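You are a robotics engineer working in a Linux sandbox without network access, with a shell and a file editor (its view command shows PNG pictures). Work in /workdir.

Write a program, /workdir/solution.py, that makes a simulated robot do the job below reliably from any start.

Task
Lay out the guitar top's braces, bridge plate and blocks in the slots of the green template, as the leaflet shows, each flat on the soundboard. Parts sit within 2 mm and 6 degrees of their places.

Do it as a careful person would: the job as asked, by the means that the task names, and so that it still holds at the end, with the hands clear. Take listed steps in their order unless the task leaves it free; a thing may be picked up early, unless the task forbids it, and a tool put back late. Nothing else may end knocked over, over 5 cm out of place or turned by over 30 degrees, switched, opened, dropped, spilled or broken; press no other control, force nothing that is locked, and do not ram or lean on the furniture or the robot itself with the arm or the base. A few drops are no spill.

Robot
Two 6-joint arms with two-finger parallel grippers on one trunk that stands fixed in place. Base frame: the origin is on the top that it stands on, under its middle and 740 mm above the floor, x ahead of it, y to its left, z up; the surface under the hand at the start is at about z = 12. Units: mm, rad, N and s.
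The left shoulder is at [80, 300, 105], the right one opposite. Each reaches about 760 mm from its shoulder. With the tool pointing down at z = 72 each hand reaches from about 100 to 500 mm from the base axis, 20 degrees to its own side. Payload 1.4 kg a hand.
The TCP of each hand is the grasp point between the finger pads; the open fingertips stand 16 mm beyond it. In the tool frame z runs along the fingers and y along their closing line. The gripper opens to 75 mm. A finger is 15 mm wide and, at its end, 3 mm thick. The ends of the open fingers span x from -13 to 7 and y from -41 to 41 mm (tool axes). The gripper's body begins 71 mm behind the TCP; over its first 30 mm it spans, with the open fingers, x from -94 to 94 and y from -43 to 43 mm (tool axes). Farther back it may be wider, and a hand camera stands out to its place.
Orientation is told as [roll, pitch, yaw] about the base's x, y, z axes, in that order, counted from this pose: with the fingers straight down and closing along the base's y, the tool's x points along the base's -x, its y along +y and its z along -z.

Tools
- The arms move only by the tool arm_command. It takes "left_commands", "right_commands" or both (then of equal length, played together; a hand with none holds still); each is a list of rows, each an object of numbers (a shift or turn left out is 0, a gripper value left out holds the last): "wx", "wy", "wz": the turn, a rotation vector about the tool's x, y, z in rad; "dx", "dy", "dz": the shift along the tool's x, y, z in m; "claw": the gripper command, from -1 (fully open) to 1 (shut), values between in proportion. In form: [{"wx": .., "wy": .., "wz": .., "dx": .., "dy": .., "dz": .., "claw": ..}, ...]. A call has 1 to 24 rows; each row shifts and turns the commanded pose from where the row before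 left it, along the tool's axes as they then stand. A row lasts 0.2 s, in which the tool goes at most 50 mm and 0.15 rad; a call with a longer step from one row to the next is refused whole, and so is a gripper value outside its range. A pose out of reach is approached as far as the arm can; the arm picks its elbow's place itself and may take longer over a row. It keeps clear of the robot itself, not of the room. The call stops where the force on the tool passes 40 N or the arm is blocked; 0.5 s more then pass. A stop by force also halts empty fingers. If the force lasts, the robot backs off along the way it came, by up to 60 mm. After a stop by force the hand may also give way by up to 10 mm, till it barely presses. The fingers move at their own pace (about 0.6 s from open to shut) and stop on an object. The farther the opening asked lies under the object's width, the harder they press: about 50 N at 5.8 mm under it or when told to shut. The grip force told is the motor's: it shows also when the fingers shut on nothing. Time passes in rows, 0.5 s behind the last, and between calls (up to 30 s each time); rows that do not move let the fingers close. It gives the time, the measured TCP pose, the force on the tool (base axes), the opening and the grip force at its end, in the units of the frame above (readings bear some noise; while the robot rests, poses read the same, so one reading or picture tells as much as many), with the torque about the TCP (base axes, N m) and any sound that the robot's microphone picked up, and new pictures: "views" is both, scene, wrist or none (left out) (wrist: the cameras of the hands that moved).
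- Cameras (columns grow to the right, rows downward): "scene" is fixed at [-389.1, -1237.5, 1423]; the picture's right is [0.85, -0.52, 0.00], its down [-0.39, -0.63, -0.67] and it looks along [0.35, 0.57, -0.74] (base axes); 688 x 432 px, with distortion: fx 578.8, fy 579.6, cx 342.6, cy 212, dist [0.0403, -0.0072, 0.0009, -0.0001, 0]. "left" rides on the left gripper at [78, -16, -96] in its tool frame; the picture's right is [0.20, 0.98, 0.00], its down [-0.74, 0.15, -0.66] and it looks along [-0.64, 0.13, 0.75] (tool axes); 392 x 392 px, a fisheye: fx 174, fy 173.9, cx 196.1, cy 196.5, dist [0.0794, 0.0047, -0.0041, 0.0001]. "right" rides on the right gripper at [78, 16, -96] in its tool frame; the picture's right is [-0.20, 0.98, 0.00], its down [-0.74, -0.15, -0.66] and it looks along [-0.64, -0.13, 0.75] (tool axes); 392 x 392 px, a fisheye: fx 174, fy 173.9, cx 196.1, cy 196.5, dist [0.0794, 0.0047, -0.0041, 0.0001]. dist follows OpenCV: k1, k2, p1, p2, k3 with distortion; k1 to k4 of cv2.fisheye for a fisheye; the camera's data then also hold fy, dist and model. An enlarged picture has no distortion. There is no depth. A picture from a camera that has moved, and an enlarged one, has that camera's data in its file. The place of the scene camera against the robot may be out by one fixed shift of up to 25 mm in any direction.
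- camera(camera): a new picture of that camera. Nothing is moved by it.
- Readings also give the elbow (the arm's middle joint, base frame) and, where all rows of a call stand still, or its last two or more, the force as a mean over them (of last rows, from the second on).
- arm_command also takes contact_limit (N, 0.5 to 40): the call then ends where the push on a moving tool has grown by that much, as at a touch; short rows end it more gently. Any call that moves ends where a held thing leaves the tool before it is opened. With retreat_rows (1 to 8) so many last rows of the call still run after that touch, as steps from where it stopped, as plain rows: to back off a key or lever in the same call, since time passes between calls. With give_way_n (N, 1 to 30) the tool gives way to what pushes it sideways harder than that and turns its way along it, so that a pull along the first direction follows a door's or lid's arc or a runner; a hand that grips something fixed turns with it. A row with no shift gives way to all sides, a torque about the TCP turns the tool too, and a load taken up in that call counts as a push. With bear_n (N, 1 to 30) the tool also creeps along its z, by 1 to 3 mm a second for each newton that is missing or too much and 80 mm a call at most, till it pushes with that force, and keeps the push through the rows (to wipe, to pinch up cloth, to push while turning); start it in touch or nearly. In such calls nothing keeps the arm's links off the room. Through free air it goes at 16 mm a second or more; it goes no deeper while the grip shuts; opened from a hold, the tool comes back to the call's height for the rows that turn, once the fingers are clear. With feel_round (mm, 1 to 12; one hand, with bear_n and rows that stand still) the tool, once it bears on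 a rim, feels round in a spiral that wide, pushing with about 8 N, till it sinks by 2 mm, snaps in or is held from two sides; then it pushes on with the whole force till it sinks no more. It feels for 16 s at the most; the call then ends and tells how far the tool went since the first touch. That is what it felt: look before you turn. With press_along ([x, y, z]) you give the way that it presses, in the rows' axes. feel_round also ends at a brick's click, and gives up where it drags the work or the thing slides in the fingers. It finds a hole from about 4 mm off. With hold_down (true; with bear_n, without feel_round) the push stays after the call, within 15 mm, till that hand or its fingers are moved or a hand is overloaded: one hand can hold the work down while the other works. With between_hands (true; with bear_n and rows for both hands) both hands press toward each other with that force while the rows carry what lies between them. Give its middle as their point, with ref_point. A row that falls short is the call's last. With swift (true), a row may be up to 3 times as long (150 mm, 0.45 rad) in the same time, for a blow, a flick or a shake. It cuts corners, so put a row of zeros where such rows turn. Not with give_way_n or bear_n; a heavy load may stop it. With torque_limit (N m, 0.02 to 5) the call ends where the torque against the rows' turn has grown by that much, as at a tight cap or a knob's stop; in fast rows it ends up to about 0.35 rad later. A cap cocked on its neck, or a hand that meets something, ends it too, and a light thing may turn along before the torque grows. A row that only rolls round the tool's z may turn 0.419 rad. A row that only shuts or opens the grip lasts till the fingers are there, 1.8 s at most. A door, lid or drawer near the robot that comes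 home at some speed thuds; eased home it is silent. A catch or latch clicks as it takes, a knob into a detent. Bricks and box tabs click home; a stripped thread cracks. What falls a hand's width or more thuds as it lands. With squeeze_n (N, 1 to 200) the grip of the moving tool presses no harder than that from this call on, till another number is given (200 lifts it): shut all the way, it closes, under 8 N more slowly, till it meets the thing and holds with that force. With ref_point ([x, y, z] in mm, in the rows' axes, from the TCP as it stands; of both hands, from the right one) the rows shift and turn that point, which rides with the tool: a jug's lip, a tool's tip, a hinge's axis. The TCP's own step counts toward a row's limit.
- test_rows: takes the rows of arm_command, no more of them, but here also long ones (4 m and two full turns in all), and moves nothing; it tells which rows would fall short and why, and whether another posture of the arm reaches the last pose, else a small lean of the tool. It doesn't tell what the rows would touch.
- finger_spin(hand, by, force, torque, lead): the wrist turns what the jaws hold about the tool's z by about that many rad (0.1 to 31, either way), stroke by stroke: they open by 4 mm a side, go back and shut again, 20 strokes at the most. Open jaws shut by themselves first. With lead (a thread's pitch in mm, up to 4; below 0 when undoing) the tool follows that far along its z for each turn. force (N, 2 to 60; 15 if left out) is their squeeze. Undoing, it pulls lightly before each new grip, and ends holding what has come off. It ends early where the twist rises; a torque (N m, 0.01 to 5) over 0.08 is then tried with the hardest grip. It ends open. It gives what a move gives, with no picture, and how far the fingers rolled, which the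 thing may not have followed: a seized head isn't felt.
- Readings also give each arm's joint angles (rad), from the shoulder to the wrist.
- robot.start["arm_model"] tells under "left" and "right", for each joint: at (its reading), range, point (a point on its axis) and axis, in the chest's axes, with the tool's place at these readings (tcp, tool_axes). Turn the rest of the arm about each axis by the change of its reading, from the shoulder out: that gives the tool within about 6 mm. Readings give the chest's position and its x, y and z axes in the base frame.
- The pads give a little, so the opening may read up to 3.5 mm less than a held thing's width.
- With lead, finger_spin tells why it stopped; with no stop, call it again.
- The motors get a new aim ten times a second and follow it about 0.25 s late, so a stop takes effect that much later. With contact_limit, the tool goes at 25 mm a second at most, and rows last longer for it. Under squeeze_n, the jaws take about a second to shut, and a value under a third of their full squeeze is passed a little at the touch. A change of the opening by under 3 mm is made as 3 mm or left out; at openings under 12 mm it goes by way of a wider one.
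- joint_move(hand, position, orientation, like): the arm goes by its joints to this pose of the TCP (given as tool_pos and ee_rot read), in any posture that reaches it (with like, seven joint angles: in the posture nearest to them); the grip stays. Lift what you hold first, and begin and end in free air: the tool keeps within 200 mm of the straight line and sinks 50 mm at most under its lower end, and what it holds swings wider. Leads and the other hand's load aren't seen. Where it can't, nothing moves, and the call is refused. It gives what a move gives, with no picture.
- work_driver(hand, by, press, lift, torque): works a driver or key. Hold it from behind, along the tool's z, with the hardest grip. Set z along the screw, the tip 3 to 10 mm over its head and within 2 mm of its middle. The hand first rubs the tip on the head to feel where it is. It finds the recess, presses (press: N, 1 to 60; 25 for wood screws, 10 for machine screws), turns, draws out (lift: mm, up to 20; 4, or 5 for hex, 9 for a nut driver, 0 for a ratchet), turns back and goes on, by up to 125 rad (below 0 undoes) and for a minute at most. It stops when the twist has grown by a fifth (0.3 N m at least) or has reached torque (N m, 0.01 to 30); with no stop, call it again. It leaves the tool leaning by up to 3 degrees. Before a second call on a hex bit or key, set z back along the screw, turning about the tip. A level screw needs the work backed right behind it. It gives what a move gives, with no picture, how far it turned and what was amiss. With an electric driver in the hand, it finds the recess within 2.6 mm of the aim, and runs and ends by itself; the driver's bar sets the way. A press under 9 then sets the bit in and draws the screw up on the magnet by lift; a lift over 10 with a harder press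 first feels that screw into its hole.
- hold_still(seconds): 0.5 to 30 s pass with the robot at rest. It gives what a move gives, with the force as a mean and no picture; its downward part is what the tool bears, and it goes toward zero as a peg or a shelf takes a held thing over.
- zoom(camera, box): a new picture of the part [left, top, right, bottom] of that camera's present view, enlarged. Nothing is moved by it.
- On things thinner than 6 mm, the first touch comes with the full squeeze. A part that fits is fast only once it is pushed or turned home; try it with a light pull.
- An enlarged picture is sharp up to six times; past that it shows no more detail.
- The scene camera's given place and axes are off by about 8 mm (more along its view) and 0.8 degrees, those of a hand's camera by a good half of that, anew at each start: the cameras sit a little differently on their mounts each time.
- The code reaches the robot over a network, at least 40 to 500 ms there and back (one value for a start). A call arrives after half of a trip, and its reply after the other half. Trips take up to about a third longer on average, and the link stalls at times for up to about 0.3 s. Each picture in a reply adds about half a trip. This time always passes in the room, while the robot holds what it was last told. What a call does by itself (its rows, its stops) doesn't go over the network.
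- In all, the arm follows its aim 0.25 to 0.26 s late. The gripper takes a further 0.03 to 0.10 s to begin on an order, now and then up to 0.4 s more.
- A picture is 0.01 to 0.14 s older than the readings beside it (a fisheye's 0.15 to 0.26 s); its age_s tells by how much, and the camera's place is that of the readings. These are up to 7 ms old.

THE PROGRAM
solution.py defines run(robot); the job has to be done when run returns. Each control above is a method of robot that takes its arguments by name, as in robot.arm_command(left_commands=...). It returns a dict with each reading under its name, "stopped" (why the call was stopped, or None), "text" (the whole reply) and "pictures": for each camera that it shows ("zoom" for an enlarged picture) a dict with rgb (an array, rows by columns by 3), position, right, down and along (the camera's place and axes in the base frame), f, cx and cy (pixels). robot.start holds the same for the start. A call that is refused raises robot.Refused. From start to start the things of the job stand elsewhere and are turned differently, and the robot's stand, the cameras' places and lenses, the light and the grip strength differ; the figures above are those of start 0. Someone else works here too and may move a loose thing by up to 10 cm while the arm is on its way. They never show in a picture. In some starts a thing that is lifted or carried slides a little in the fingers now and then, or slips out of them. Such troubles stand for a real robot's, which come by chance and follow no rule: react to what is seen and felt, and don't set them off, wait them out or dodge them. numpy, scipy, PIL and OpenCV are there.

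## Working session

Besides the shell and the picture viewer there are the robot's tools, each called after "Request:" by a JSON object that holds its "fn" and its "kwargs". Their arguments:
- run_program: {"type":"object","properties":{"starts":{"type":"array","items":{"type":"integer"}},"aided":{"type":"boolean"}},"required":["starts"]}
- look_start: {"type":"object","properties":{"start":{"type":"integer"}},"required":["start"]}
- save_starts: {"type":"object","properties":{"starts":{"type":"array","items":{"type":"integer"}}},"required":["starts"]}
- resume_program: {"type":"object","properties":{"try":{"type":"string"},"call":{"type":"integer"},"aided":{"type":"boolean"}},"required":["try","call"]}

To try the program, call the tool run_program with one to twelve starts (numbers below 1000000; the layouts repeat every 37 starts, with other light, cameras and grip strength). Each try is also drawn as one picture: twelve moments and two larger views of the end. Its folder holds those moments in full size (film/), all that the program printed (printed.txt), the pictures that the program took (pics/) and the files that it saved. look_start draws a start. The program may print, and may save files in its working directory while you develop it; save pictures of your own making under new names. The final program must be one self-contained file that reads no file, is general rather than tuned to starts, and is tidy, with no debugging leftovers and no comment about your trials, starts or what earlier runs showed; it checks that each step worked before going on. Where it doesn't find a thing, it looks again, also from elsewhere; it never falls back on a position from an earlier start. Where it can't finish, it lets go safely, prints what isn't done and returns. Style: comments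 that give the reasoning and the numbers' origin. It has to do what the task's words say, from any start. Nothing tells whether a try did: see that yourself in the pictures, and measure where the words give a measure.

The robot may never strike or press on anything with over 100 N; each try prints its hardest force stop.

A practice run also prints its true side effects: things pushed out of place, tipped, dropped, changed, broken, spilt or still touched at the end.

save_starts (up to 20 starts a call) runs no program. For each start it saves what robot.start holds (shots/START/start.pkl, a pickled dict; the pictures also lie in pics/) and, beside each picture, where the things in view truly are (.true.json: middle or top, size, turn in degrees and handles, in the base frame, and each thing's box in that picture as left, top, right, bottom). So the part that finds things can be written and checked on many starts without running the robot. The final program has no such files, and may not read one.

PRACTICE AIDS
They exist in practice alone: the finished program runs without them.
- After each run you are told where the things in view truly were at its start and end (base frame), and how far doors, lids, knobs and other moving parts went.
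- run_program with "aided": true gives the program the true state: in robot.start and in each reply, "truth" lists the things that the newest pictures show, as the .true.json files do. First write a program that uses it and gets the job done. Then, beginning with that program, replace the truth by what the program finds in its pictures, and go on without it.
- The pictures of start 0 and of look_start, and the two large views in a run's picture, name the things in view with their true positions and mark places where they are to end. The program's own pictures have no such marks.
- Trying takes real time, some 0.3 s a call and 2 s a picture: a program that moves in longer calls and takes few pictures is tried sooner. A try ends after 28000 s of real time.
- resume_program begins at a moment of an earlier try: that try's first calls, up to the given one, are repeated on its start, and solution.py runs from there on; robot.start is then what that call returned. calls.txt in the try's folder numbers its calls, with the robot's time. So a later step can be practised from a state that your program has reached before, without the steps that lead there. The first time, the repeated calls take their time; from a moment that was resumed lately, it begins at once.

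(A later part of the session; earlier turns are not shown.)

```bash
cd /workdir; cat src/60_survey.py
```

```text
# ----------------------------------------------------------------------------------------------
# Getting to know the bench
# ----------------------------------------------------------------------------------------------

class Part:
    rubs = 0  #DEV
    def __init__(self, shape, pose, served=False):
        self.shape, self.pose = shape, shape.right_way_up(pose)
        self.served = served  # whether it may lie on or against a stand
        self.slot = None  # once it was seen to sit in one
        self.rubs = 0  # how often it was pushed toward one

    @property
    def stances(self):
        return self.shape.stances_at(self.pose)

    @property
    def level(self):
        return abs(self.pose[2, :3]).max() > np.cos(0.06)

    @property
    def solid(self):
        return moved_planes(self.shape.planes, self.pose)

    @property
    def corners(self):
        return place(self.pose, self.shape.corners)

    @property
    def lowest(self):
        return self.corners[:, 2].min()

    @property
    def middle(self):
        return place(self.pose, self.shape.middle)


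class Survey:
    """Moves the arms about, and finds the template and the parts with the hands' cameras."""

    OVER_BLOCKS = 85.0
    # For the first, second and third close look at a patch: its slant, and the share of an outline that
    # has to fit. Nearly all parts reach 0.8 at once, and the other kit's things stay under 0.7.
    CLOSE_LOOKS = ((0.6, 0.8), (-0.5, 0.73), (0.0, 0.62))

    def __init__(self, robot):
        self.robot = robot
        self.arms = [Arm(robot, side) for side in ("left", "right")]
        self.space = Space(self.arms)
        self.parts = self.space.parts
        self.template = Template()
        self.calibration = None
        self.random = self.space.random
        self.patches = []  # of wood colour, not yet explained
        self.examined = []  # patches that showed no missing part, once for each close look
        self.seen_from = np.full(self.space.bare.shape, np.inf)  # the least distance from which each cell was seen
        self.spilt = False  # whether a part may have come to lie on the work board

    @property
    def template_pose(self):
        return self.calibration.template_pose

    def other(self, arm):
        return self.arms[arm is self.arms[0]]

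    def nearest_first(self, point):
        return sorted(self.arms, key=lambda arm: norm(arm.linkage.foot - point))

    def park(self, arm):
        if norm(arm.q - arm.folded()) > 0.2:
            arm.follow(self.space.route(arm, arm.folded()), rest=0)

    def travel(self, arm, posture, floor=LOW_THINGS):
        """Take an arm to a posture by a free way, with the other one folded away unless it holds out a part."""
        if self.other(arm).part is None:
            self.park(self.other(arm))
        arm.follow(self.space.route(arm, posture, floor), 25 if arm.part else 35)
        if norm((arm.tool - arm.frames(posture)[-1])[:3, 3]) > 5:
            arm.settle()
            arm.follow([posture])

    def look_at(self, arm, points, distance, toward=UP, spin=None):
        for posture in self.space.viewpoints(arm, np.atleast_2d(points), distance, toward, spin, self.OVER_BLOCKS)[:3]:
            with contextlib.suppress(Setback):
                return self.travel(arm, posture, self.OVER_BLOCKS)
        raise Setback("no place to look from")

    def look_round(self, arm):
        """Swing a folded arm round, and note the free space and the bench's colour. Gives the views."""
        views, cells = [], self.space.cells
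        for azimuth in np.linspace(1.5, -0.9, 5):
            arm.follow([arm.folded(azimuth, 1.5)])
            views.append(arm.look())
        arm.follow([arm.folded()], rest=0)
        around = cells[(norm(cells - arm.linkage.foot) < 500) & (cells[..., 0] > 0)]
        colours = np.vstack([sample(view.rgb, view.project(around))[view.shows(around)] for view in views])
        arm.bench_warmth = np.median([arm.bench_warmth, *warmth(colours[bench_hued(colours)])])
        for view in views:
            view.anchor(arm)
            self.space.carve(view, doubt=0.08)  # an uncalibrated hand is some degrees off
        return views

    def begin(self):
        """Fold the arms, look all round, and calibrate on the template."""
        if self.calibration: return  #DEV
        for arm in self.arms:
            mounted = arm.find_mount()
            drawn_in = arm.FOLDED + arm.q * [1, 0, 0, 0, 0, 1]
            arm.follow([drawn_in, arm.folded()])
            if not mounted and not arm.find_mount():
                raise Setback(f"the {arm.side} camera does not show its fingers")
        sweep = [(arm, view) for arm in self.arms for view in self.look_round(arm)]
        self.space.refresh()
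        scene = View(self.robot.camera(camera="scene")["pictures"]["scene"])
        for view in [scene, *sorted((view for _, view in sweep), key=lambda v: -(greenness(v.rgb) > 0.15).sum())[:3]]:
            if self.calibrate(self.template.search(view, (300, 0), 600, np.radians(np.arange(0, 360, 4)))[0]):
                break
        else:
            raise Setback("the template was not found")
        self.space.forget()
        self.space.refresh(self.template_pose)
        for arm, view in sweep:
            view.anchor(arm)
            self.take_in(view)
            keep('sweep', view)  #DEV

    def calibrate(self, guess):
        """Sight the template with both arms from several sides. Tells whether it is where guessed."""
        self.calibration = Calibration(self.arms, guess)
        for arm in self.nearest_first(guess[:3, 3]):
            inward = unit(arm.linkage.foot - guess[:3, 3])
            for distance, slant, spin in ((350, 0.5, 0), (240, 0.3, 1.5), (300, 0.9, -1.5), (220, 0.3, 0)):
                pose = self.template_pose
                with contextlib.suppress(Setback):
                    self.look_at(arm, place(pose, (20, 0, 0)), distance, unit(UP + slant * inward), spin)
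                    view = arm.zoom(place(pose, self.template.points), least=0.5)
                    self.calibration.add(view, self.sight_template([view], 45))
                    self.calibration.solve()
            if not self.calibration.sightings[arm.side]:
                return False
        return True

    def sight_template(self, views, doubt=5):
        self.template.solids = [part.solid for part in self.parts if part.slot is None]
        self.template.filled = [part.slot for part in self.parts if part.slot]
        fit = self.template.find(views, self.template_pose, doubt)
        keep('sight', views, fit)  #DEV
        log('sight', views[0].side, fit.share, fit.count, tw(inverse(self.template_pose) @ fit.pose))  #DEV
        if fit.share < 0.6 or fit.count < 50:
            raise Setback("the template does not show")
        return fit

    def pin(self, views):
        """Correct views from one place so that they show the template just where it is known to be."""
        motion = self.template_pose @ inverse(self.sight_template(views).pose)
        for view in views:
            view.correct(motion)

    def floor_under(self, points, margin=0.0):
        """The height of the bench, or of the work board or the template for points within `margin` mm of these."""
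        beyond = self.template.look_up(self.template.beyond_outline, place(inverse(self.template_pose), points), 1e3)
        return np.select([beyond < margin, self.space.distance_to_board(points) < margin], [TEMPLATE_HEIGHT, BOARD_HEIGHT])

    def within_reach(self, points):
        return (np.min([norm(points - arm.linkage.foot) for arm in self.arms], 0) < 760) & (points[..., 0] > -30)

    def solids(self, but=None):
        """What may hide a part: the other parts, the hand that holds it, the work board, and the walls of a slot."""
        board = [(x, y, z) for x, y in itertools.product(*np.transpose(BOARD)[:2]) for z in (0, BOARD_HEIGHT)]
        sheet = [(x, y, z) for x, y in OUTLINE[::4] for z in (0, TEMPLATE_HEIGHT - 3.5)]
        under = self.template_pose @ shift(z=-TEMPLATE_HEIGHT)
        return ([part.solid for part in self.parts if part is not but]
                + [solid for arm in self.arms if arm.part for solid in gripper_solids(arm.tool, arm.opening)]
                + [moved_planes(hull_planes(points), under) for points in (board, sheet)])

    def wood_in(self, view, where=True):
        """A view's wood masks, and the patches in it that belong to no known part.

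        The work board has wood colours of its own, so only a view that is pinned to it is searched there.
        """
        masks, pinned = wood_masks(view), view.correction is not None
        pixels = np.stack(np.meshgrid(*map(np.arange, view.size)), -1)
        bottom, middle, top = (view.on_level(pixels, z) for z in (0, BOARD_HEIGHT, TEMPLATE_HEIGHT))
        floors = np.where(self.floor_under(top, 3) == TEMPLATE_HEIGHT, TEMPLATE_HEIGHT, self.floor_under(middle, 3))
        plain = where & (floors == 0) & (self.floor_under(bottom, 3) == 0)  # where no wood is to be expected
        if pinned:
            board = (floors == BOARD_HEIGHT) & (self.floor_under(middle, -2) == BOARD_HEIGHT) & view.clear_pixels(2)
            if board.any():  # it has the parts' hue, but is darker
                masks["pale"][board] *= (view.rgb[board, 1] > 1.2 * np.median(view.rgb[board, 1])) | bleached(view.rgb, 0.93)[board]
            plain |= board | (self.template.look_up(self.template.within_green, place(inverse(self.template_pose), top)) > 2)
        mm_per_pixel, patches = norm(middle - view.eye) / view.focal[0], []
        for wood in ("pale", "red"):
            wooden = masks[wood] > 0.5
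            new = wooden & (plain | (floors > 0) * (pinned and wood == "red"))
            for part in self.parts:
                new[new] = ~hidden(view.eye, bottom[new], [part.solid], 2 if part.slot else 4)
            seeds = distance_transform_edt(new) > np.maximum(1, 1.2 / mm_per_pixel) * pinned  # less the slivers along edges
            masks[wood][wooden & ~new] = 0.5
            if seeds.any():  # a patch is followed some way into the wood that belongs there, as across a slot
                near = distance_transform_edt(~seeds) * mm_per_pixel < 6
                patches += patches_in(view, wood, wooden & near & (plain | pinned), floors * pinned)
        return masks, [patch for patch in patches if self.within_reach(patch.middle)
                       and (pinned or np.median(self.space.distance_to_board(patch.points)) > 7)]

    def take_in(self, view):
        """Note the free space, the bare bench and the wood that a wide view shows. Gives the wood's patches."""
        if self.spilt and norm(view.eye - self.template_pose[:3, 3]) < 450:
            with contextlib.suppress(Setback):
                self.pin([view])
        cells, (masks, patches) = self.space.cells, self.wood_in(view, ground_mask(view))
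        distances = norm(cells - view.eye)
        better = ((distances < np.minimum(2.2 * view.eye[2], np.maximum(self.seen_from, 330)))
                  & (sample(view.clear_pixels(10).astype(np.float32), view.project(cells)) > 0.9))
        around = np.array([(x, y, 0) for x in (-3.3, 0, 3.3) for y in (-3.3, 0, 3.3)])
        if better.any():
            self.space.bare[better] = sample(masks["bench"], view.project(cells[better][:, None] + around)).min(1) > 0.5
            self.seen_from[better] = distances[better]
        self.space.carve(view)
        self.space.refresh(self.template_pose)
        self.patches += patches
        keep('take_in', view, [(p.wood, p.points) for p in patches])  #DEV
        return patches

    def explained(self, patch):
        loose = [part.solid for part in self.parts if part.slot is None]
        return hidden(patch.eye, patch.points, loose, 6 + patch.distance / 40).mean() > 0.8

    def look_with_either(self, points, distance, toward=UP):
        """Look at points with the nearer empty hand, or else with the other. Gives the arm that does."""
        for arm in self.nearest_first(points.mean(0)):
            if arm.part is None:
                with contextlib.suppress(Setback):
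                    self.look_at(arm, points, distance, toward)
                    return arm
        raise Setback("no place to look from")

    def side_view(self, a, b, slant, lengthwise=0.0):
        """The way from which to see the top and the handier side and end of a part that lies from a to b."""
        inward = min((arm.linkage.foot - (a + b) / 2 for arm in self.arms), key=norm)
        inward *= np.sign(norm(inward) - 230)  # close to its foot an arm can only look from farther out
        across, along = (way * np.sign(dot(way, inward)) for way in (unit(np.cross(b - a, UP)), unit(b - a)))
        return unit(UP + slant * across + lengthwise * along)

    def same_patch(self, patch, others):
        """The one of the other patches that shows the same thing."""
        near = [other for other in others if patch.gap(other) < 30 and not self.explained(other)]
        if not near:
            raise Setback("the patch has gone")
        return min(near, key=patch.gap)

    def look_closely(self, patch, slant):
        """Gives the arm that has looked at a patch, its view, and the missing shapes that fit, each with its fit."""
        for spare in (0, 50, 100):  # step back while the patch runs out of the picture
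            a, b = patch.ends(self.random)
            ends = np.array([a, b]) + np.outer((-spare, spare), unit(b - a))
            arm = self.look_with_either(ends, 190 + 0.3 * norm(ends[1] - ends[0]), self.side_view(a, b, slant))
            overview = arm.look()
            wide = self.same_patch(patch, self.take_in(overview))
            view = arm.zoom(grown(np.vstack([wide.points, ends]) if spare else wide.points, 12))
            view.correct(overview.correction)
            masks, patches = self.wood_in(view)
            close = self.same_patch(wide, patches)
            patch.points = close.points
            if view.shows(grown(close.ends(self.random), 5)).all():
                shapes = dict.fromkeys(LOWER_CROSS if shape.notch else shape for shape in self.missing() + [SPACER])
                return arm, view, recognise(view, masks[patch.wood], close, shapes, self.solids(), self.random)
        raise Setback("the patch runs out of the picture")

    def examine(self, patch, slant, least):
        """Find out what makes a patch, and add it to the known parts if it is a missing one."""
        self.examined.append(patch)
        arm, view, found = self.look_closely(patch, slant)
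        if not found or found[0][1].share < least:
            return
        part = Part(found[0][0], found[0][1].pose)
        if part.shape is not SPACER and part.pose[2, 2] < 0.98:
            # What seems to have toppled has to look so from another side too.
            arm, second, again = self.look_closely(patch, 0.0 if slant else 0.6)
            spread, rivals = (3, 3, 3, 0.02, 0.02, 0.02), {}
            for other, entries in ((second, found), (view, again)):
                for shape, fit in entries[:3]:
                    check = Silhouette(shape, self.solids()).refit([other], fit.pose, spread, spread, self.random)
                    if fit.share + check.share > 2 * least:
                        rivals[Part(shape, fit.pose)] = (fit.error + check.error) / 2 + oddness(fit.pose)
            log('confirmed', [(p.shape.name, round(float(e), 2), pp(p.pose)[2:5]) for p, e in rivals.items()])  #DEV
            if not rivals:
                return
            part = min(rivals, key=rivals.get)
        if part.shape.notch:
            part = self.tell_cross_brace(arm, part)
        if part.shape is SPACER:
            self.examined += [patch] * (len(self.CLOSE_LOOKS) - 1)
        elif part.shape in self.missing():
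            self.examined.pop()  # what is left of the patch is another thing
            self.adopt(arm, part)

    def adopt(self, arm, part):
        on_bench = not self.floor_under(part.corners).any()
        part.served = on_bench and part.shape.thin
        if on_bench and part.level and not part.served and part.lowest < 8:
            self.calibration.add_level(arm, part.middle * [1, 1, 0] + part.lowest * UP, 3)
        self.parts.append(part)
        self.space.flat |= part.shape.distance(place(inverse(part.pose), self.space.cells)) < 30
        self.space.refresh(self.template_pose)

    def lose(self, part):
        """Forget a part that is not where it was thought to be."""
        self.parts.remove(part)
        self.space.bare &= part.shape.distance(place(inverse(shift(z=-part.lowest) @ part.pose), self.space.cells)) > 30

    def doubt(self, point, radius):
        """Forget what was seen of the bench round a point, so that a search looks there again."""
        self.spilt |= self.space.distance_to_board(point) < radius
        self.seen_from[norm((self.space.cells - point)[..., :2]) < radius] = np.inf
        self.examined = [patch for patch in self.examined if norm(patch.middle - point) > radius + 70]
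        self.patches = []

    def tell_cross_brace(self, arm, part):
        """Which cross brace lies there and in which pose, by its notch. One in its foot shows only from aslant."""
        places = place(part.pose, [(NOTCH_X, 0, 8), (-NOTCH_X, 0, 8)])
        for slant in (None, 0.9, -0.9):
            if slant:
                arm = self.look_with_either(places, 190, self.side_view(*places, slant))
            view = arm.zoom(grown(places, 20))
            seen = fit_edges(Silhouette(part.shape, self.solids()), [view], part.pose, (4, 2, 1), (0.1, 3, 1, 0.01, 0.01, 0.01))
            signs = notch_signs(view, seen.pose)
            log('notch', signs.ravel(), pp(seen.pose))  #DEV
            keep('notch', view, seen.pose)  #DEV
            second, first = np.sort(signs.ravel())[-2:]
            face, end = np.unravel_index(signs.argmax(), (2, 2))
            if first > max(0.08, 2.5 * second):
                return Part((LOWER_CROSS, UPPER_CROSS)[face], part.pose @ turn(2, np.pi * end))
        raise Setback("the notch of a cross brace does not show")

    def missing(self):
        shapes = [slot.shape for slot in SLOTS]
        for part in self.parts:
            shapes.remove(part.shape)
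        return shapes

    def search(self, shapes, near=None):
        """Look for missing parts of these shapes: twice at each patch of wood, where the bench was seen worst, at each patch again."""
        cells = self.space.cells
        for _ in range(80):
            woods = {shape.wood for shape in self.missing() if shape in shapes}
            self.patches = [patch for patch in self.patches if not self.explained(patch)]
            if not woods:
                break
            here = min((arm.tool[:3, 3] for arm in self.arms), key=lambda point: point[2]) if near is None else near
            looks = {patch: sum(patch.gap(other) < 15 or patch is other for other in self.examined)
                     for patch in self.patches if patch.wood in woods}
            fewest = min(looks.values(), default=len(self.CLOSE_LOOKS))
            on_bench = self.within_reach(cells) & ((distance_transform_edt(~self.space.bare) < 6) | (self.floor_under(cells) > 0))
            poorly_seen = cv2.blur((on_bench & (self.seen_from > 380)).astype(np.float32), (15, 15)) * on_bench
            with contextlib.suppress(Setback):
                if fewest > 1 and poorly_seen.max() > 0.04:
                    target = cells.reshape(-1, 3)[(poorly_seen / (norm(cells - here) + 200)).argmax()]
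                    self.seen_from[(norm(cells - target) < 80) & (self.seen_from > 380)] = 380
                    log('explore', target)  #DEV
                    self.take_in(self.look_with_either(target[None], 260).look())
                elif fewest < len(self.CLOSE_LOOKS):
                    self.examine(min((patch for patch in looks if looks[patch] == fewest),
                                     key=lambda patch: norm(patch.middle - here) + patch.distance), *self.CLOSE_LOOKS[fewest])
                else:
                    break
        self.calibration.solve()
```

```bash
cd /workdir; cat src/70_handling.py
```

```text
# ----------------------------------------------------------------------------------------------
# Taking a part up, laying it down and seating it
# ----------------------------------------------------------------------------------------------

CARRY_HEIGHT = 46.0  # of a carried part's underside: clear of the low things and the seated braces
RELEASE = 8.0  # how far the fingers open to let go
FULL_PITCH = 0.14  # of a part as it enters its slot


def raised(tool, rise):
    """Tool poses drawn back along the fingers till they are so much higher."""
    return tool @ shift(z=rise / tool[..., 2, 2])


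def lowest(shape, poses):
    return place_each(poses, shape.corners)[..., 2].min(-1)


def lifted(shape, poses):
    """A part's poses at the carrying height over the given ones."""
    return shift(z=np.maximum(CARRY_HEIGHT - lowest(shape, poses), 15)) @ poses


def squared(stance, grip):
    """A part's pose in the tool's frame once flat pads have turned it straight and centred it."""
    across, tips = grip[:3, :3] @ stance.across, shift(z=FINGERTIP_Z)
    grip = tips @ aligning(across, (0, across[1], 0)) @ inverse(tips) @ grip
    return shift(y=-place(grip, stance.shape.middle)[1]) @ grip


def tipped(shape, end, side, x=0.0, y=0.0, z=0.0, roll=1.0, pitch=1.0):
    """Poses of a part, in its seat's frame, with the corner at one end and side (1 or -1) lowest.

    That corner lies x and y toward its walls and z higher than when seated. Roll and pitch count
    in full tilts: at these the corner hangs 2 mm under its neighbour, and the part's first 30 mm
    alone dip into the slot.
    """
    corner = shift(end * shape.length / 2, side * shape.width / 2)
    tilt = turn(1, end * pitch * FULL_PITCH) @ turn(0, -side * roll * min(0.28, 2 / shape.width))
    return corner @ shift(end * x, side * y, z) @ tilt @ inverse(corner)


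def insertion(shape, end, side, lever):
    """The poses at which a part, held `lever` mm from its leading end, is aimed to work it into its slot.

    The slot has half a mm of play and the arm errs by two. So the lowest corner is dipped in well
    away from the walls, and pushed against the side wall and then the end wall; the soft joints take
    up what is aimed too far (0.4 N for each mm). From there the part is let down flat and rocked.
    """
    dip = 1 + lever / 30  # a long part pivots between the pads, so it can be aimed deeper
    rim = SLOT_DEPTH - 2  # the corner's height while the other side lies on the rim
    level = (dip - 1) / lever / FULL_PITCH
    return tipped(shape, end, side, *np.transpose([
        (-3, -2, 7, 1, 1), (-3, -2, rim - 0.7 * dip, 1, 1), (-3, 8, rim - 1.2 * dip, 1, 1),
        (-3, 1, -dip, 0.5, 1), (7, 1, -dip, 0.3, 1), (3, 0.5, -dip - 1, 0.3, level),
        (1, -3, -1.5, -0.3, 0), (0, 3, -1.5, 0.3, 0), (0, 0, -3, 0, 0)]))


class Handler(Survey):
    def __init__(self, robot):
        super().__init__(robot)
        self.snags = []  # places where a grasp has failed

    def view_part(self, arm, part, doubt):
        """An enlarged view of what shows of a part that may lie `doubt` mm off."""
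        points = place(part.pose, part.shape.edge_points)
        points = points[View(arm.first_picture, arm).shows(points)]
        if len(points) < 10:
            raise Setback(f"the {part.shape.name} is out of sight")
        return arm.zoom(grown(points, doubt))

    def track(self, views, part, spread, wider=None, least=0.5):
        """Fit a part anew, near where it was."""
        outline = Silhouette(part.shape, self.solids(part))
        fit = outline.refit(views, part.pose, spread, spread if wider is None else wider, self.random)
        keep('track', views[-1], part.shape, part.pose, fit, outline.solids)  #DEV
        log('track', part.shape.name, fit.share, fit.count, tw(inverse(part.pose) @ fit.pose).round(1), 'z', fit.pose[2, 3])  #DEV
        if fit.share < least:
            raise Setback(f"the {part.shape.name} is not where it was")
        part.pose = fit.pose

    def track_held(self, arm, view, square=True):
        """See how the part lies in the hand. Square pads keep it straight, but it may slide between them."""
        askew, spread = 0.05 if arm.stance.height < 8 else 0.01, arm.stance.spread
        if square:
            self.track([view], arm.part, spread(3, 0.3, 0.4, 0.02, 0.02, askew), spread(6, 0.3, 4, 0.02, 0.15, askew))
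        else:
            self.track([view], arm.part, spread(5, 1, 2, 0.2, 0.1, 0.05))
        arm.grip = inverse(arm.tool) @ arm.part.pose

    def can_take(self, arm, part, poses, grasps, slack=0.0):
        """Which grasps are feasible for a part in a pose, or in one pose each. Places that have failed come last."""
        tools = poses @ grasps.tool
        away = np.where(grasps.square[:, None, None], lifted(part.shape, poses) @ grasps.tool, tools)
        good = self.space.feasible(arm, [tools, raised(tools, CARRY_HEIGHT), away], grasps.opening, part, slack=slack)
        failures = (norm(tools[:, None, :2, 3] - np.reshape(self.snags, (-1, 3))[:, :2]) < 14).sum(1)
        return good & (failures == failures[good].min(initial=99))

    def can_put(self, arm, part, poses, grasps):
        tools = [pose @ inverse(grasps.grip) for pose in (poses, lifted(part.shape, poses))]
        return self.space.feasible(arm, tools, np.array([stance.width + RELEASE for stance in grasps.stance]), part)

    def can_lead(self, arm, part, seat, grips, lead, gap=2.0):
        """With which grips a part can be tipped into a seat with that corner first."""
        tools = seat @ insertion(part.shape, *lead, part.shape.length / 2)[::2, None] @ inverse(grips)
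        return self.space.feasible(arm, tools, np.full(len(grips), part.shape.width), part, None, gap)

    def feel_floor(self, arm, part, grasp):
        """Touch what lies under the fingertips, since pictures tell heights poorly. Gives the pose to shut them in."""
        tool, stance = part.pose @ grasp.tool, grasp.stance
        corners = place(tool, [(x, y * (grasp.opening / 2 + 3), FINGERTIP_Z) for x in FINGERTIP_X for y in (-1, 1)])
        planned = corners[:, 2].min()
        underside = place(part.pose @ inverse(stance.pose), place(stance.pose @ grasp.tool, FINGERTIP_Z * UP) * [1, 0, 0])
        floors = np.r_[self.floor_under(corners, -4), self.floor_under(corners, 4), [STAND_HEIGHT] * int(part.served)]
        if underside[2] > floors.max() + 6 or not arm.lower(shift(z=floors.max() + 4 - planned) @ tool, np.ptp(floors) + 9):
            return tool
        felt = planned + (arm.tool - tool)[2, 3] + 0.3  # the hand bends by that much at a touch
        rise = np.clip(felt - floors[abs(felt - floors).argmin()], -2, 3)
        beneath = floors[abs(floors + rise - underside[2]).argmin()]
        if part.level and abs(beneath + rise - underside[2]) < 4 and beneath < TEMPLATE_HEIGHT:  # there it may hang into a slot
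            rise += beneath - underside[2]
        log('floor at', felt, 'part', underside[2], np.unique(floors), 'rise', rise, 'planned', planned, part.level)  #DEV
        part.pose = shift(z=rise) @ part.pose
        proud = underside[2] + rise + stance.height - felt
        if proud < 2:
            self.snags.append(underside)
            raise Setback(f"something lies under the fingers beside the {part.shape.name}")
        if part.served:  # the fingers stay over the stand if the part lies on it, and go deep if it leans against it
            planned += 0.8 if part.level else -4
        elif proud < 4.5 and felt > BOARD_HEIGHT:  # too little stands out to keep the fingertips off the template
            return shift(z=felt - corners[:, 2].min()) @ tool
        return shift(z=max(planned + rise, felt + 0.6) - corners[:, 2].min()) @ tool

    def approach(self, arm, part, stance, tool, height):
        """Bring the hand to this height over a pose, told in a part's frame, and see on the way where the part is."""
        sway, tilt = (1.5, 0.01) if part.level else (3, 0.05)
        self.travel(arm, arm.solve(raised(part.pose @ tool, CARRY_HEIGHT)))
        arm.settle()
        self.track([self.view_part(arm, part, 12)], part, stance.spread(5, 5, sway, tilt, tilt, 0.03), least=0.62)
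        arm.glide(raised(part.pose @ tool, height), rest=3)
        self.track([self.view_part(arm, part, 6)], part, stance.spread(1, 1, 1, tilt / 2, tilt / 2, 0.02))

    def pick(self, arm, part, grasp):
        """Take a part from where it lies, or from the other hand."""
        shape, stance, handed = part.shape, grasp.stance, self.other(arm).part is part
        arm.open_to(grasp.opening)
        self.approach(arm, part, stance, grasp.tool, stance.height - grasp.tips + 3)
        tool = part.pose @ grasp.tool if stance.height > LOW_THINGS else self.feel_floor(arm, part, grasp)
        arm.reach(tool)
        arm.open_to(0)
        log('shut', arm.opening, tw(inverse(tool) @ arm.tool).round(1))  #DEV
        # A part that is held askew reads wider; on the template that may as well be a pinched wall of a slot.
        straight = grasp.square and part.level or self.floor_under(part.corners).any()
        if not -3.6 < arm.opening - stance.width < (1.5 if straight else 6):
            self.snags.append(tool[:3, 3])
            raise Setback(f"the fingers missed the {shape.name}")
        if handed:
            self.let_go(self.other(arm))
        arm.part, arm.stance, part.served = part, stance, False
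        arm.grip = squared(stance, inverse(arm.tool) @ part.pose) if grasp.square and not handed else grasp.grip
        arm.lift(lifted(shape, arm.tool @ arm.grip) @ inverse(arm.grip) if grasp.square else raised(arm.tool, CARRY_HEIGHT))
        self.track_held(arm, self.view_part(arm, part, 10), grasp.square and not handed)

    def drag(self, arm, part, tool, pulls):
        """Set the shut fingertips down on or by a part, and slide it by shifting their aim to each of the pulls."""
        touch = inverse(part.pose) @ shift(z=6) @ tool
        arm.open_to(0)
        self.approach(arm, part, part.stances[0], touch, 8)
        arm.lower(part.pose @ touch, 13)
        log('drag touch', (arm.tool - part.pose @ touch)[:3, 3] + 6 * UP, arm.force)  #DEV
        arm.glide(*shift(*pulls.T) @ arm.frames(arm.goal)[-1], pace=3)
        log('dragged', (arm.tool - part.pose @ touch)[:3, 3] + 6 * UP, arm.force)  #DEV
        arm.glide(arm.tool)
        arm.lift(shift(z=CARRY_HEIGHT) @ arm.tool)

    def strokes(self, arm, part, slack):
        """Ways to rake a part toward an arm: tool poses with pulls, best first.

        The shut fingers lean over a low end and stand on the bench behind it. Pushed higher up, it would topple.
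        """
        x, inward = part.shape.corners[:, 0], unit((arm.linkage.foot - part.middle) * [1, 1, 0])
        if abs(inward @ part.pose[:3, 0]) > 0.75:  # the fingers would slide off its end
            return []
        ends = np.array([part.corners[x == last].mean(0) - 4 * np.sign(last) * part.pose[:3, 0] for last in (x.min(), x.max())])
        ends[:, 2], count = part.lowest, 20000
        behind, pull, lean, aside, spin = self.random.uniform((8, 30, 0.3, -0.6, -1.6), (25, 70, 1, 0.6, 1.6), (count, 5)).T
        tips = flat_pose(*(self.random.choice(ends, count) - np.outer(behind, inward)).T, np.arctan2(*-inward[1::-1]) + aside)
        tools = tips @ turn(1, -lean) @ turn(2, spin) @ ON_FINGERTIPS
        tools = shift(z=abs(tools[:, 2, :2]) @ (6, 3)) @ tools  # onto the lowest corner of the tips
        pulls = np.outer(pull, inward)
        outlines = place(part.pose, part.shape.outline) + pulls[:, None]
        rows = np.flatnonzero((np.minimum(self.space.distance_to_parts(outlines, part), self.space.distance_to_board(outlines)).min(1) > 8)
                              & (part.shape.distance(place_each(inverse(part.pose) @ tools, SHUT_FINGERS)).min(1) > 3))
        stations = [tools[rows], raised(tools[rows], CARRY_HEIGHT + 6), shift(*pulls[rows].T) @ tools[rows]]
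        rows = rows[self.space.feasible(arm, stations, np.zeros(len(rows)), part, slack=slack)]
        rows = rows[np.argsort((abs(aside) + lean + behind / 20 - pull / 50)[rows])]
        return list(zip(tools[rows], pulls[rows]))

    def draw_nearer(self, part, slack):
        """Drag a low part from afar, if that can be done: with shut fingers a hand can lean, and so reach, farther."""
        stance, arms = part.stances[0], self.nearest_first(part.middle)
        worth = stance.height < LOW_THINGS and norm(arms[0].linkage.foot - part.middle) > 480
        strokes = [(arm, *stroke) for arm in arms if worth for stroke in self.strokes(arm, part, slack)]
        if not strokes:
            return False
        arm, tool, pull = strokes[0]
        log('plan draw', part.shape.name, arm.side, pp(tool), pull)  #DEV
        self.drag(arm, part, tool, np.outer(np.arange(7) / 6, pull) + UP)
        part.pose = shift(*pull / 2) @ part.pose  # it swings round to trail the fingers
        self.track([self.view_part(arm, part, 30)], part, stance.spread(5, 5, 1.5, 0.01, 0.01, 0.1),
                   stance.spread(12, 12, 1.5, 0.01, 0.01, 0.7), least=0.75)
        return True

    def rub_home(self, part, seat):
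        """Push a thin part that is caught on its slot's rim home; too little of it stands out to be gripped."""
        spots = np.array([(x, 0, part.shape.height) for x in (-25, 25)])
        spot = max(spots, key=lambda spot: norm(place(seat, spot) - place(part.pose, spot)))
        way = (place(seat, spot) - place(part.pose, spot)) * [1, 1, 0]
        tools = shift(*place(part.pose, spot)) @ turn(2, yaw_of(seat) + np.radians([90, -90, 45, 135, -45, -135])) @ ON_FINGERTIPS
        # Aimed 6 mm too far, the soft arm pushes hard enough; swinging that push about frees the corners.
        pulls = way + 6 * place_each(turn(2, np.radians([0, 60, 0, -60, 0])), unit(way)[None])[:, 0]
        log('plan rub', part.shape.name, spot, way)  #DEV
        for arm in self.nearest_first(part.middle):
            for tool in tools[self.space.feasible(arm, [tools, raised(tools, CARRY_HEIGHT + 6)], np.zeros(len(tools)), part)]:
                return self.drag(arm, part, tool, pulls - 2 * UP)
        raise Setback(f"no hand gets to the {part.shape.name}")

    def let_go(self, arm):
        arm.glide(arm.tool)  # takes the strain out of the arm, which would else jump as the fingers open
        arm.part = arm.grip = None
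        arm.open_to(arm.opening + RELEASE)
        arm.lift(raised(arm.tool, 35))

    def lay_down(self, arm, spot):
        """Put the held part on the bench in this pose; if that is a little tilted, it drops onto its face."""
        part = arm.part
        self.travel(arm, arm.solve(lifted(part.shape, spot) @ inverse(arm.grip)))
        arm.settle()
        touched = arm.lower(shift(z=7) @ spot @ inverse(arm.grip), 15)
        log('laid', touched, pp(inverse(spot) @ part.pose))  #DEV
        if not touched or part.lowest > 14:
            raise Setback(f"the {part.shape.name} did not come down on the bench")
        self.let_go(arm)
        foot = part.pose @ inverse(part.stances[0].pose)
        part.pose = flat_pose(*foot[:2, 3], part.lowest / 2, yaw_of(foot)) @ part.stances[0].pose

    def sight_seat(self, arm, seat):
        """See the held part and the template from one place. Gives the seat, told in the template's frame, as seen."""
        views = [arm.look(), self.view_part(arm, arm.part, 15)]
        self.track_held(arm, views[1])
        return self.sight_template(views).pose @ seat

    def insert(self, arm, seat, end, side):
        """Work the held part into a seat, told in the base frame, with one corner first."""
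        part, shape = arm.part, arm.part.shape
        # Set down askew on the rims first: that lays it level in the hand and tells its height.
        if shape is not UPPER_CROSS and arm.lower(seat @ shift(-3 * end, -2 * side, SLOT_DEPTH + 3) @ inverse(arm.grip), 7):
            rest = inverse(seat) @ part.pose
            held = place(rest, inverse(arm.grip)[:3, 3] * [1, 0, 0])
            log('rim at', held[2], pp(rest))  #DEV
            if abs(held[2] - SLOT_DEPTH) < 5:
                arm.grip = inverse(arm.tool) @ seat @ flat_pose(*rest[:2, 3], SLOT_DEPTH - 0.3, yaw_of(rest))
        tools = seat @ insertion(shape, end, side, shape.length / 2 - end * inverse(arm.grip)[0, 3]) @ inverse(arm.grip)
        c = np.array([(1, 1, 0), (-1, 1, 0)]) * shape.size / 2 * (end, side, 1)  #DEV
        def show(tag): log(tag, ((place(inverse(seat) @ arm.tool @ arm.grip, c) - c) * (end, side, 1)).round(1), 'F', (arm.force @ seat[:3, :3] * (end, side, 1)).round())  #DEV
        arm.glide(tools[0], pace=6)
        arm.glide(*tools[1:3], pace=2)
        show('side')  #DEV
        arm.glide(*tools[3:5], pace=2)
        show('end')  #DEV
        arm.glide(*tools[5:], pace=1.5)
        show('home')  #DEV

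    def is_home(self, arm, seat, seen, leniency):
        """Whether the held part is in a seat, told in the template's frame and as it was seen.

        If it is gripped low, the fingertips meet the template before it is down. Then its height tells little,
        but it sinks in when let go over the slot.
        """
        held = inverse(arm.grip)[:3, 3] * [1, 0, 0]
        tips = place(inverse(arm.grip), [(x, 0, FINGERTIP_Z) for x in FINGERTIP_X])[:, 2].min()
        low = arm.part.shape.thin or tips < 2.5
        if low:
            seen = self.sight_template([arm.look()]).pose @ seat
        off = place(inverse(seen) @ arm.part.pose, held) - held
        log('OFF', arm.part.shape.name, off.round(1), arm.force, 'tips', tips)  #DEV
        limits = (2.2, 1, 7) if low else (5, 3, 0.7 + max(SLOT_DEPTH + 0.5 - tips, 0))
        return (np.r_[abs(off[:2]), off[2]] - leniency < limits).all()

    def seat_part(self, arm, seat):
        """Carry the held part to a seat, told in the template's frame, and leave it there."""
        part, seen = arm.part, self.template_pose @ seat
        hover = shift(z=24 if part.shape is UPPER_CROSS else 12)
        leads = [lead for lead in part.shape.leads if self.can_lead(arm, part, seen, arm.grip[None], lead, -5)[0]]
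        leads.sort(key=lambda lead: -lead[0] * arm.grip[0, 0])  # the end on the camera's side is seen best
        if not leads:
            raise Setback(f"the {part.shape.name} is held too awkwardly")
        self.travel(arm, arm.solve(lifted(part.shape, seen) @ inverse(arm.grip)))
        for attempt, choice in enumerate((0, 1, 0, 2, 1)):
            arm.glide(hover @ seen @ inverse(arm.grip), pace=8)
            arm.settle()
            seen = self.sight_seat(arm, seat)
            self.insert(arm, seen, *leads[choice % len(leads)])
            if self.is_home(arm, seat, seen, 0.15 * attempt):
                self.let_go(arm)
                return
        raise Setback(f"the {part.shape.name} does not go into its slot")

    def nearest_seat(self, part, slot):
        return min((self.template_pose @ seat for seat in slot.seats), key=lambda seat: norm(seat[:3, 0] - part.pose[:3, 0]))

    def offsets(self, part, slot):
        """How far each corner of a part lies from its place in a slot."""
        return place(inverse(self.nearest_seat(part, slot)), part.corners) - part.shape.corners

    def sits(self, part, slot):
        """Whether a part lies in a slot as far as pictures tell; a corner that is caught on the rim lies 4 mm high."""
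        return (abs(self.offsets(part, slot)) - part.shape.height / 60 < (1.9, 1.9, 2.7)).all()

    def view_aslant(self, arm, part, slant):
        """An enlarged view of a part on the template from one of its sides."""
        self.look_at(arm, part.corners, 190 + 0.3 * part.shape.length, unit(UP + slant * part.pose[:3, 1]))
        view = arm.zoom(grown(part.corners, 20))
        self.pin([arm.look(), view])
        return view

    def inspect(self, part, slot):
        """Look for a part at a slot. Note that it sits in it, where else it lies, or that it is lost.

        It takes views from two sides to tell a part that lies too high from one that lies aside.
        """
        seat, views, seen = self.nearest_seat(part, slot), [], None
        near, far = self.nearest_first(seat[:3, 3])
        part.slot = None
        for arm, slant in ((near, 0.7), (near, -0.7), (far, 0.7), (far, -0.7), (near, 0.4), (near, -0.4)):
            with contextlib.suppress(Setback):
                part.pose = seat
                views.append(self.view_aslant(arm, part, slant))
                if np.ptp([np.arctan2(*place(inverse(seat), view.eye)[1:]) for view in views]) > 0.4:
                    self.track(views, part, (1, 1, 2, 0.05, 0.05, 0.01), (4, 4, 3, 0.3, 0.1, 0.03), least=0.6)
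                    log('INSPECT', part.shape.name, len(views), abs(place(inverse(seat), part.corners) - part.shape.corners).max(0).round(1))  #DEV
                    if self.sits(part, slot):
                        part.pose, part.slot = seat, slot
                        return
                    if seen is not None:
                        return
                    seen = part.pose
        if seen is None:
            self.lose(part)
        else:
            part.pose = seen
```

```bash
cd /workdir; cat src/80_job.py
```

```text
# ----------------------------------------------------------------------------------------------
# The job
# ----------------------------------------------------------------------------------------------

Way = collections.namedtuple("Way", "arm grasps seat")  # the grasps with which an arm can seat a part
Carry = collections.namedtuple("Carry", "cost arm grasp goal", defaults=(np.inf, None, None, None))


def cheapest(carries):
    return min(carries, key=lambda carry: carry.cost, default=Carry())


def thinned(grasps, count):
    """About so many of the grasps: all of the best, and ever fewer of the worse."""
    return grasps[np.unique(np.geomspace(1, len(grasps), count).round().astype(int)) - 1] if len(grasps) > count else grasps


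def next_stance(stance):
    """The stance to bring a part into: upright, or first onto its side if it is upside down."""
    return next(other for other in stance.shape.stances if other.up @ stance.up >= 0)


def resting(taken, stance):
    """The pose in which a part, taken up in one stance, is let go to lie in another.

    A hand cannot swing a low part through a full right angle, but gravity does the last 14 degrees.
    """
    short = 0.25 * (not stance.shape.tall) * stance.pose[:3, :3] @ taken.up
    rest = aligning(UP + short, UP) @ stance.pose
    return shift(z=-lowest(stance.shape, rest)) @ rest


def off_floor(grasps, rest):
    """Those of the grasps that keep the hand off the floor while the part rests like this."""
    balls = hand_balls(grasps[0].stance.width)
    return grasps[(place_each(rest @ inverse(grasps.grip), balls[:, :3])[..., 2] - balls[:, 3]).min(1) > -2.5]


class Job(Handler):
    RELAY_COST = 3.0  # of laying a part down and taking it anew, in the units of a grasp's cost
    DETOUR_COST = 100.0  # of doing so where it cannot yet be seated from
    AWKWARD_COST = 4.5  # a grasp that costs more meets a small part so slantwise that it may topple it

    def __init__(self, robot):
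        super().__init__(robot)
        self.draws = collections.Counter()  # how often the part for each slot was drawn nearer

    def ways_to_seat(self, part, slot):
        ways = []
        for arm, seat in itertools.product(self.arms, slot.seats):
            pose, grasps = self.template_pose @ seat, grasps_of(part.shape.stances[0], True)
            grasps = grasps[self.can_put(arm, part, pose, grasps)]
            leads = np.mean([self.can_lead(arm, part, pose, grasps.grip, lead) for lead in part.shape.leads], 0)
            grasps.cost += 2 * (1 - leads) + 4 * np.maximum(0.4 - arm.room(arm.solve(pose @ grasps.tool)), 0)
            if leads.any():
                ways.append(Way(arm, best_first(grasps[leads > 0]), seat))
        return ways

    def ways_to_raise(self, stance):
        """Ways to swing a toppled part into its next stance."""
        rest = resting(stance, next_stance(stance))
        swings = [off_floor(grasps_of(each, False), rest) for each in stance.shape.stances_at(stance.pose)]
        return [Way(arm, grasps[grasps.square], None) for arm in self.arms for grasps in swings if grasps.square.any()]

    def holds(self, part, slack):
        """Pairs of an arm and grasps with which it can take a part from where it lies."""
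        holds = []
        for arm, stance in itertools.product(self.arms, part.stances):
            grasps = grasps_of(stance, False)
            grasps = grasps[arm.room(arm.solve(part.pose @ grasps.tool)) > 0.05]
            grasps = best_first(np.concatenate([grasps[grasps.square], thinned(grasps[~grasps.square], 3000)]))
            holds.append((arm, grasps[self.can_take(arm, part, part.pose, grasps, slack)]))
        return [(arm, grasps) for arm, grasps in holds if len(grasps)]

    def get_at(self, part, slot):
        """Find holds on a part, closer to tall things if need be. Where all are awkward, draw it nearer and give None."""
        awkward = []
        for slack in (0, 10, 20):
            holds = self.holds(part, slack)
            if any(grasps.cost[0] < self.AWKWARD_COST for _, grasps in holds):
                return holds
            if self.draws[slot] < 4 and self.draw_nearer(part, slack):
                self.draws[slot] += 1
                return None
            awkward = awkward or holds
        return awkward

    def free_spots(self, part, rest):
        """Poses for a part that rests like this on bare bench, and a cost for how tight it is there."""
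        space, cells = self.space, self.space.cells
        vacated = (part.lowest < 4 and not part.served) & (part.shape.distance(place(inverse(part.pose), cells + 3 * UP)) < 18)
        room = np.minimum.reduce([distance_transform_edt(space.bare | vacated, space.CELL) - space.CELL / 2,
                                  space.distance_to_board(cells), space.distance_to_parts(cells, part), space.distance_to_base(cells)])
        reach = np.min([norm(cells - arm.linkage.foot) for arm in self.arms], 0)
        handy = (170 < reach) & (reach < 560) & (norm(cells) > 175) & (cells[..., 0] > 20)  # and not close to the robot's body
        middles = cells[(room > 15) & handy]
        yaws = np.radians(np.arange(0, 360, 10)) + self.random.uniform(0, 1, (len(middles), 1))
        spots = flat_pose(middles[:, :1], middles[:, 1:2], 0, yaws).reshape(-1, 4, 4) @ rest
        margins = space.look_up(room, place_each(spots, part.shape.outline)).min(1)
        chosen = self.random.permutation(np.flatnonzero(margins > 12))[:2000]
        return spots[chosen], (np.maximum(30 - margins[chosen], 0) / 10) ** 2

    def best_grasps(self, check, arm, part, spots, grasps):
        """For each spot, the cost of the best grasp that passes a check (infinite if none does), and that grasp."""
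        grasps = thinned(grasps, 40)
        reached = arm.room(arm.solve(lifted(part.shape, spots)[:, None] @ inverse(grasps.grip))) > 0.15
        costs, best = np.full(len(spots), np.inf), np.zeros(len(spots), int)
        for _ in range(3):
            rows = np.flatnonzero(reached.any(1) & (costs == np.inf))
            best[rows] = reached[rows].argmax(1)
            reached[rows, best[rows]] = False
            costs[rows] = np.where(check(arm, part, spots[rows], grasps[best[rows]]), grasps.cost[best[rows]], np.inf)
        return costs, grasps[best]

    def plan_relay(self, part, holds, stance, ways):
        """Where to lay a part in a stance so that it can go on from there, or at least lies nearer to both arms."""
        rest = resting(holds[0][1][0].stance, stance)
        spots, costs = self.free_spots(part, rest)
        settled = spots @ inverse(rest) @ stance.pose
        onward = [self.best_grasps(self.can_take, way.arm, part, settled, way.grasps)[0]
                  for way in (ways if stance.upright else self.ways_to_raise(stance))]
        detour = self.DETOUR_COST + np.max([norm(spots[:, :3, 3] - arm.linkage.foot) for arm in self.arms], 0) / 20
        costs += np.min([detour, *onward], 0) + norm(spots[:, :3, 3] - part.middle) / 500 + self.RELAY_COST
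        carries = []
        for arm, grasps in holds:
            grasps = off_floor(grasps, rest)
            if len(grasps):
                carries += [Carry(cost + extra / 2, arm, grasp, spot) for cost, spot, extra, grasp
                            in zip(costs, spots, *self.best_grasps(self.can_put, arm, part, spots, grasps)) if extra < np.inf]
        return cheapest(carries)

    def is_free(self, part, spot):
        """Look whether a spot is still bare."""
        covered = self.space.bare & (part.shape.distance(place(inverse(spot), self.space.cells)) < 5)
        self.take_in(self.look_with_either(place(spot, part.shape.corners), 230).look())
        return self.space.bare[covered].all()

    def relay(self, part, holds, stance, ways, limit=np.inf):
        """Move a part to a better place on the bench, if that can be done at a cost under the limit."""
        for _ in range(8):
            carry = self.plan_relay(part, holds, stance, ways)
            if carry.cost >= limit:
                break
            log('plan relay', part.shape.name, limit, carry.cost, carry.arm.side, carry.grasp.square, carry.grasp.cost, carry.grasp.pitch, carry.grasp.stance.width, pp(carry.goal))  #DEV
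            if self.is_free(part, carry.goal):
                self.pick(carry.arm, part, carry.grasp)
                self.lay_down(carry.arm, carry.goal)
                if carry.grasp.stance.up @ stance.up < 1:  # it may have fallen over again
                    self.lose(part)
                return True
        return False

    def put_away(self, arm, ways=()):
        """Lay the held part down wherever there is room."""
        held = np.rec.array([(np.eye(4), arm.grip, arm.stance, 0, 0, 0, False, 0)], GRASP)
        carry = self.plan_relay(arm.part, [(arm, held)], arm.stance, ways)
        if carry.arm is None:
            raise Setback(f"no room to lay the {arm.part.shape.name} down")
        self.lay_down(arm, carry.goal)

    def plan_handover(self, part, giver, grasps):
        """How the other hand can take a bar from the giver, across the next side: a carry and that hand's grasp.

        The bar is held out half way round, so that each hand leans 45 degrees to its own side.
        """
        taker, count, stance = self.other(giver), 20000, next_stance(grasps[0].stance)
        gives, takes = (self.random.choice(each[each.square], count).view(np.recarray) for each in (grasps, grasps_of(stance, False)))
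        middles = self.random.uniform((180, -150, 75, 0), (450, 150, 120, 2 * np.pi), (count, 4))
        poses = flat_pose(*middles.T) @ aligning(stance.up + grasps[0].stance.up, UP)
        giving, taking = (poses @ each.tool for each in (gives, takes))
        apart = (place_each(giving, giver.linkage.wrist_in_tool[None]) - place_each(taking, taker.linkage.wrist_in_tool[None]))[:, 0, 1]
        spacing = abs(gives.tool[:, 0, 3] - takes.tool[:, 0, 3])
        costs = gives.cost + takes.cost - abs(apart) / 100 - np.minimum(spacing, 60) / 10
        rows = np.flatnonzero((apart * np.sign(giver.linkage.foot[1]) > 200) & (spacing > 40))
        rows = rows[self.can_put(giver, part, poses[rows], gives[rows]) & self.can_take(taker, part, poses[rows], takes[rows])]
        return [(Carry(costs[row], giver, gives[row], poses[row]), takes[row]) for row in rows]

    def hand_over(self, part, holds, ways):
        """Turn a toppled bar that is too long to be taken by its ends, if both hands can get at it."""
        plans = [plan for arm, grasps in holds if grasps.square.any() for plan in self.plan_handover(part, arm, grasps)]
        if plans:
            carry, grasp = min(plans, key=lambda plan: plan[0].cost)
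            log('plan handover', part.shape.name, len(plans), carry.cost, carry.arm.side, pp(carry.grasp.tool), pp(grasp.tool), pp(carry.goal))  #DEV
            self.pick(carry.arm, part, carry.grasp)
            self.travel(carry.arm, carry.arm.solve(carry.goal @ inverse(carry.arm.grip)))
            self.pick(self.other(carry.arm), part, grasp)
            self.put_away(self.other(carry.arm), ways)
        return bool(plans)

    def advance(self, part, slot):
        """Carry a part once: to its slot if that can be done, else to a better place. Tells whether it was the slot."""
        if part.shape.thin and part.rubs < 3 and abs(self.offsets(part, slot)).max() < 8:
            part.rubs += 1
            self.rub_home(part, self.nearest_seat(part, slot))
            return True
        part.pose = shift(z=max(-part.lowest, 0)) @ part.pose  # it cannot lie in the bench, as it may seem to
        ways, stance, part.rubs = self.ways_to_seat(part, slot), part.stances[0], 0
        if not ways:
            raise Setback(f"no hand gets to the slot of the {part.shape.name}")
        direct = cheapest(Carry(grasp.cost, arm, grasp, seat) for arm, grasps, seat in ways if stance.upright and not part.served
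                          for grasp in grasps[self.can_take(arm, part, part.pose, grasps)][:1])
        holds = self.get_at(part, slot) if direct.cost > self.RELAY_COST + 1 else []
        if holds is None:
            return False
        if holds and self.relay(part, holds, next_stance(stance), ways, direct.cost):
            return False
        if holds and not stance.upright and (self.relay(part, holds, stance, ways, self.DETOUR_COST)
                                             or self.hand_over(part, holds, ways) or self.relay(part, holds, stance, ways)):
            return False
        if direct.arm is None:
            raise Setback(f"no way to move the {part.shape.name}")
        log('plan direct', part.shape.name, direct.cost, direct.arm.side, pp(direct.grasp.grip))  #DEV
        self.pick(direct.arm, part, direct.grasp)
        self.seat_part(direct.arm, direct.goal)
        return True

    def free_hands(self):
        """Lift the empty hands, and lay down what is still held; where there is no room, just under the hand."""
        for arm in sorted(self.arms, key=lambda arm: arm.part is not None):
            for attempt in range(6):
                with contextlib.suppress(Setback):
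                    if arm.part is not None and attempt < 4:
                        arm.lift(lifted(arm.part.shape, arm.part.pose) @ inverse(arm.grip))
                        self.put_away(arm)
                    elif arm.part is not None:
                        arm.lower(shift(z=LOW_THINGS - arm.part.lowest) @ arm.tool, LOW_THINGS + 10)
                        self.let_go(arm)
                    elif arm.tool[2, 3] < 130:
                        self.let_go(arm)
                    break

    def loose(self, slot):
        """The nearest known part that would fit a slot and sits in none."""
        seat = self.template_pose @ slot.seat
        return min((part for part in self.parts if part.shape is slot.shape and part.slot is None),
                   key=lambda part: norm(seat[:3, 3] - part.middle), default=None)

    def find(self, slot, lost=None):
        """A part for a slot. If none is known, search: round where one was lost, then the whole bench afresh."""
        for radius in (130, 2000):
            if self.loose(slot) is None:
                if lost is not None or radius > 130:
                    self.doubt(lost.middle if lost else self.template_pose[:3, 3], radius)
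                self.search([slot.shape], lost.middle if lost else None)
        return self.loose(slot)

    def fill(self, slot):
        """Get a part into a slot, starting afresh from what is seen after each setback."""
        part, setbacks = None, 0
        for _ in range(25):
            part = self.find(slot, part)
            if part is None or setbacks > 10:
                return
            log('=====', SLOTS.index(slot), slot.shape.name, pp(part.pose))  #DEV
            self.arms[0].send([self.arms[0].aim]); checkpoint(self)  #DEV
            try:
                if not self.sits(part, slot) and not self.advance(part, slot):
                    continue
            except Setback:
                log('SETBACK', sys.exc_info()[1])  #DEV
                setbacks += 1
                self.free_hands()
            if norm((part.middle - self.nearest_seat(part, slot)[:3, 3])[:2]) < 20:
                self.inspect(part, slot)
            else:
                self.lose(part)
            if part.slot is slot:
                return

    def open_slots(self):
        return [slot for slot in SLOTS if all(part.slot is not slot for part in self.parts)]

    def work(self):
        """Fill the slots in the leaflet's order, check them all, and go over what is amiss again."""
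        self.begin()
        self.search(SHAPES)
        compare(self.parts)  #DEV
        for _ in range(3):
            for slot in self.open_slots():
                if slot.shape is not UPPER_CROSS or all(other.shape is not LOWER_CROSS for other in self.open_slots()):
                    self.fill(slot)
            log('===== check')  #DEV
            for part in sorted((part for part in self.parts if part.slot), key=lambda part: part.slot.seat[0, 3]):
                if part.shape is not LOWER_CROSS:  # the upper one cannot sit unless this does
                    self.inspect(part, part.slot)
            if not self.open_slots():
                break

    def withdraw(self):
        for arm in self.arms * 2:
            with contextlib.suppress(Setback):
                self.park(arm)


def run(robot):
    job = Job(robot)
    job = restore(robot)[0] or job  #DEV
    try:
        job.work()
    except Setback as setback:
        print(f"Stopped: {setback}.")
    job.withdraw()
    left = [slot.shape.name for slot in job.open_slots()]
    print(f"Not in their slots: {', '.join(left)}." if left else "All parts sit in their slots.")
```

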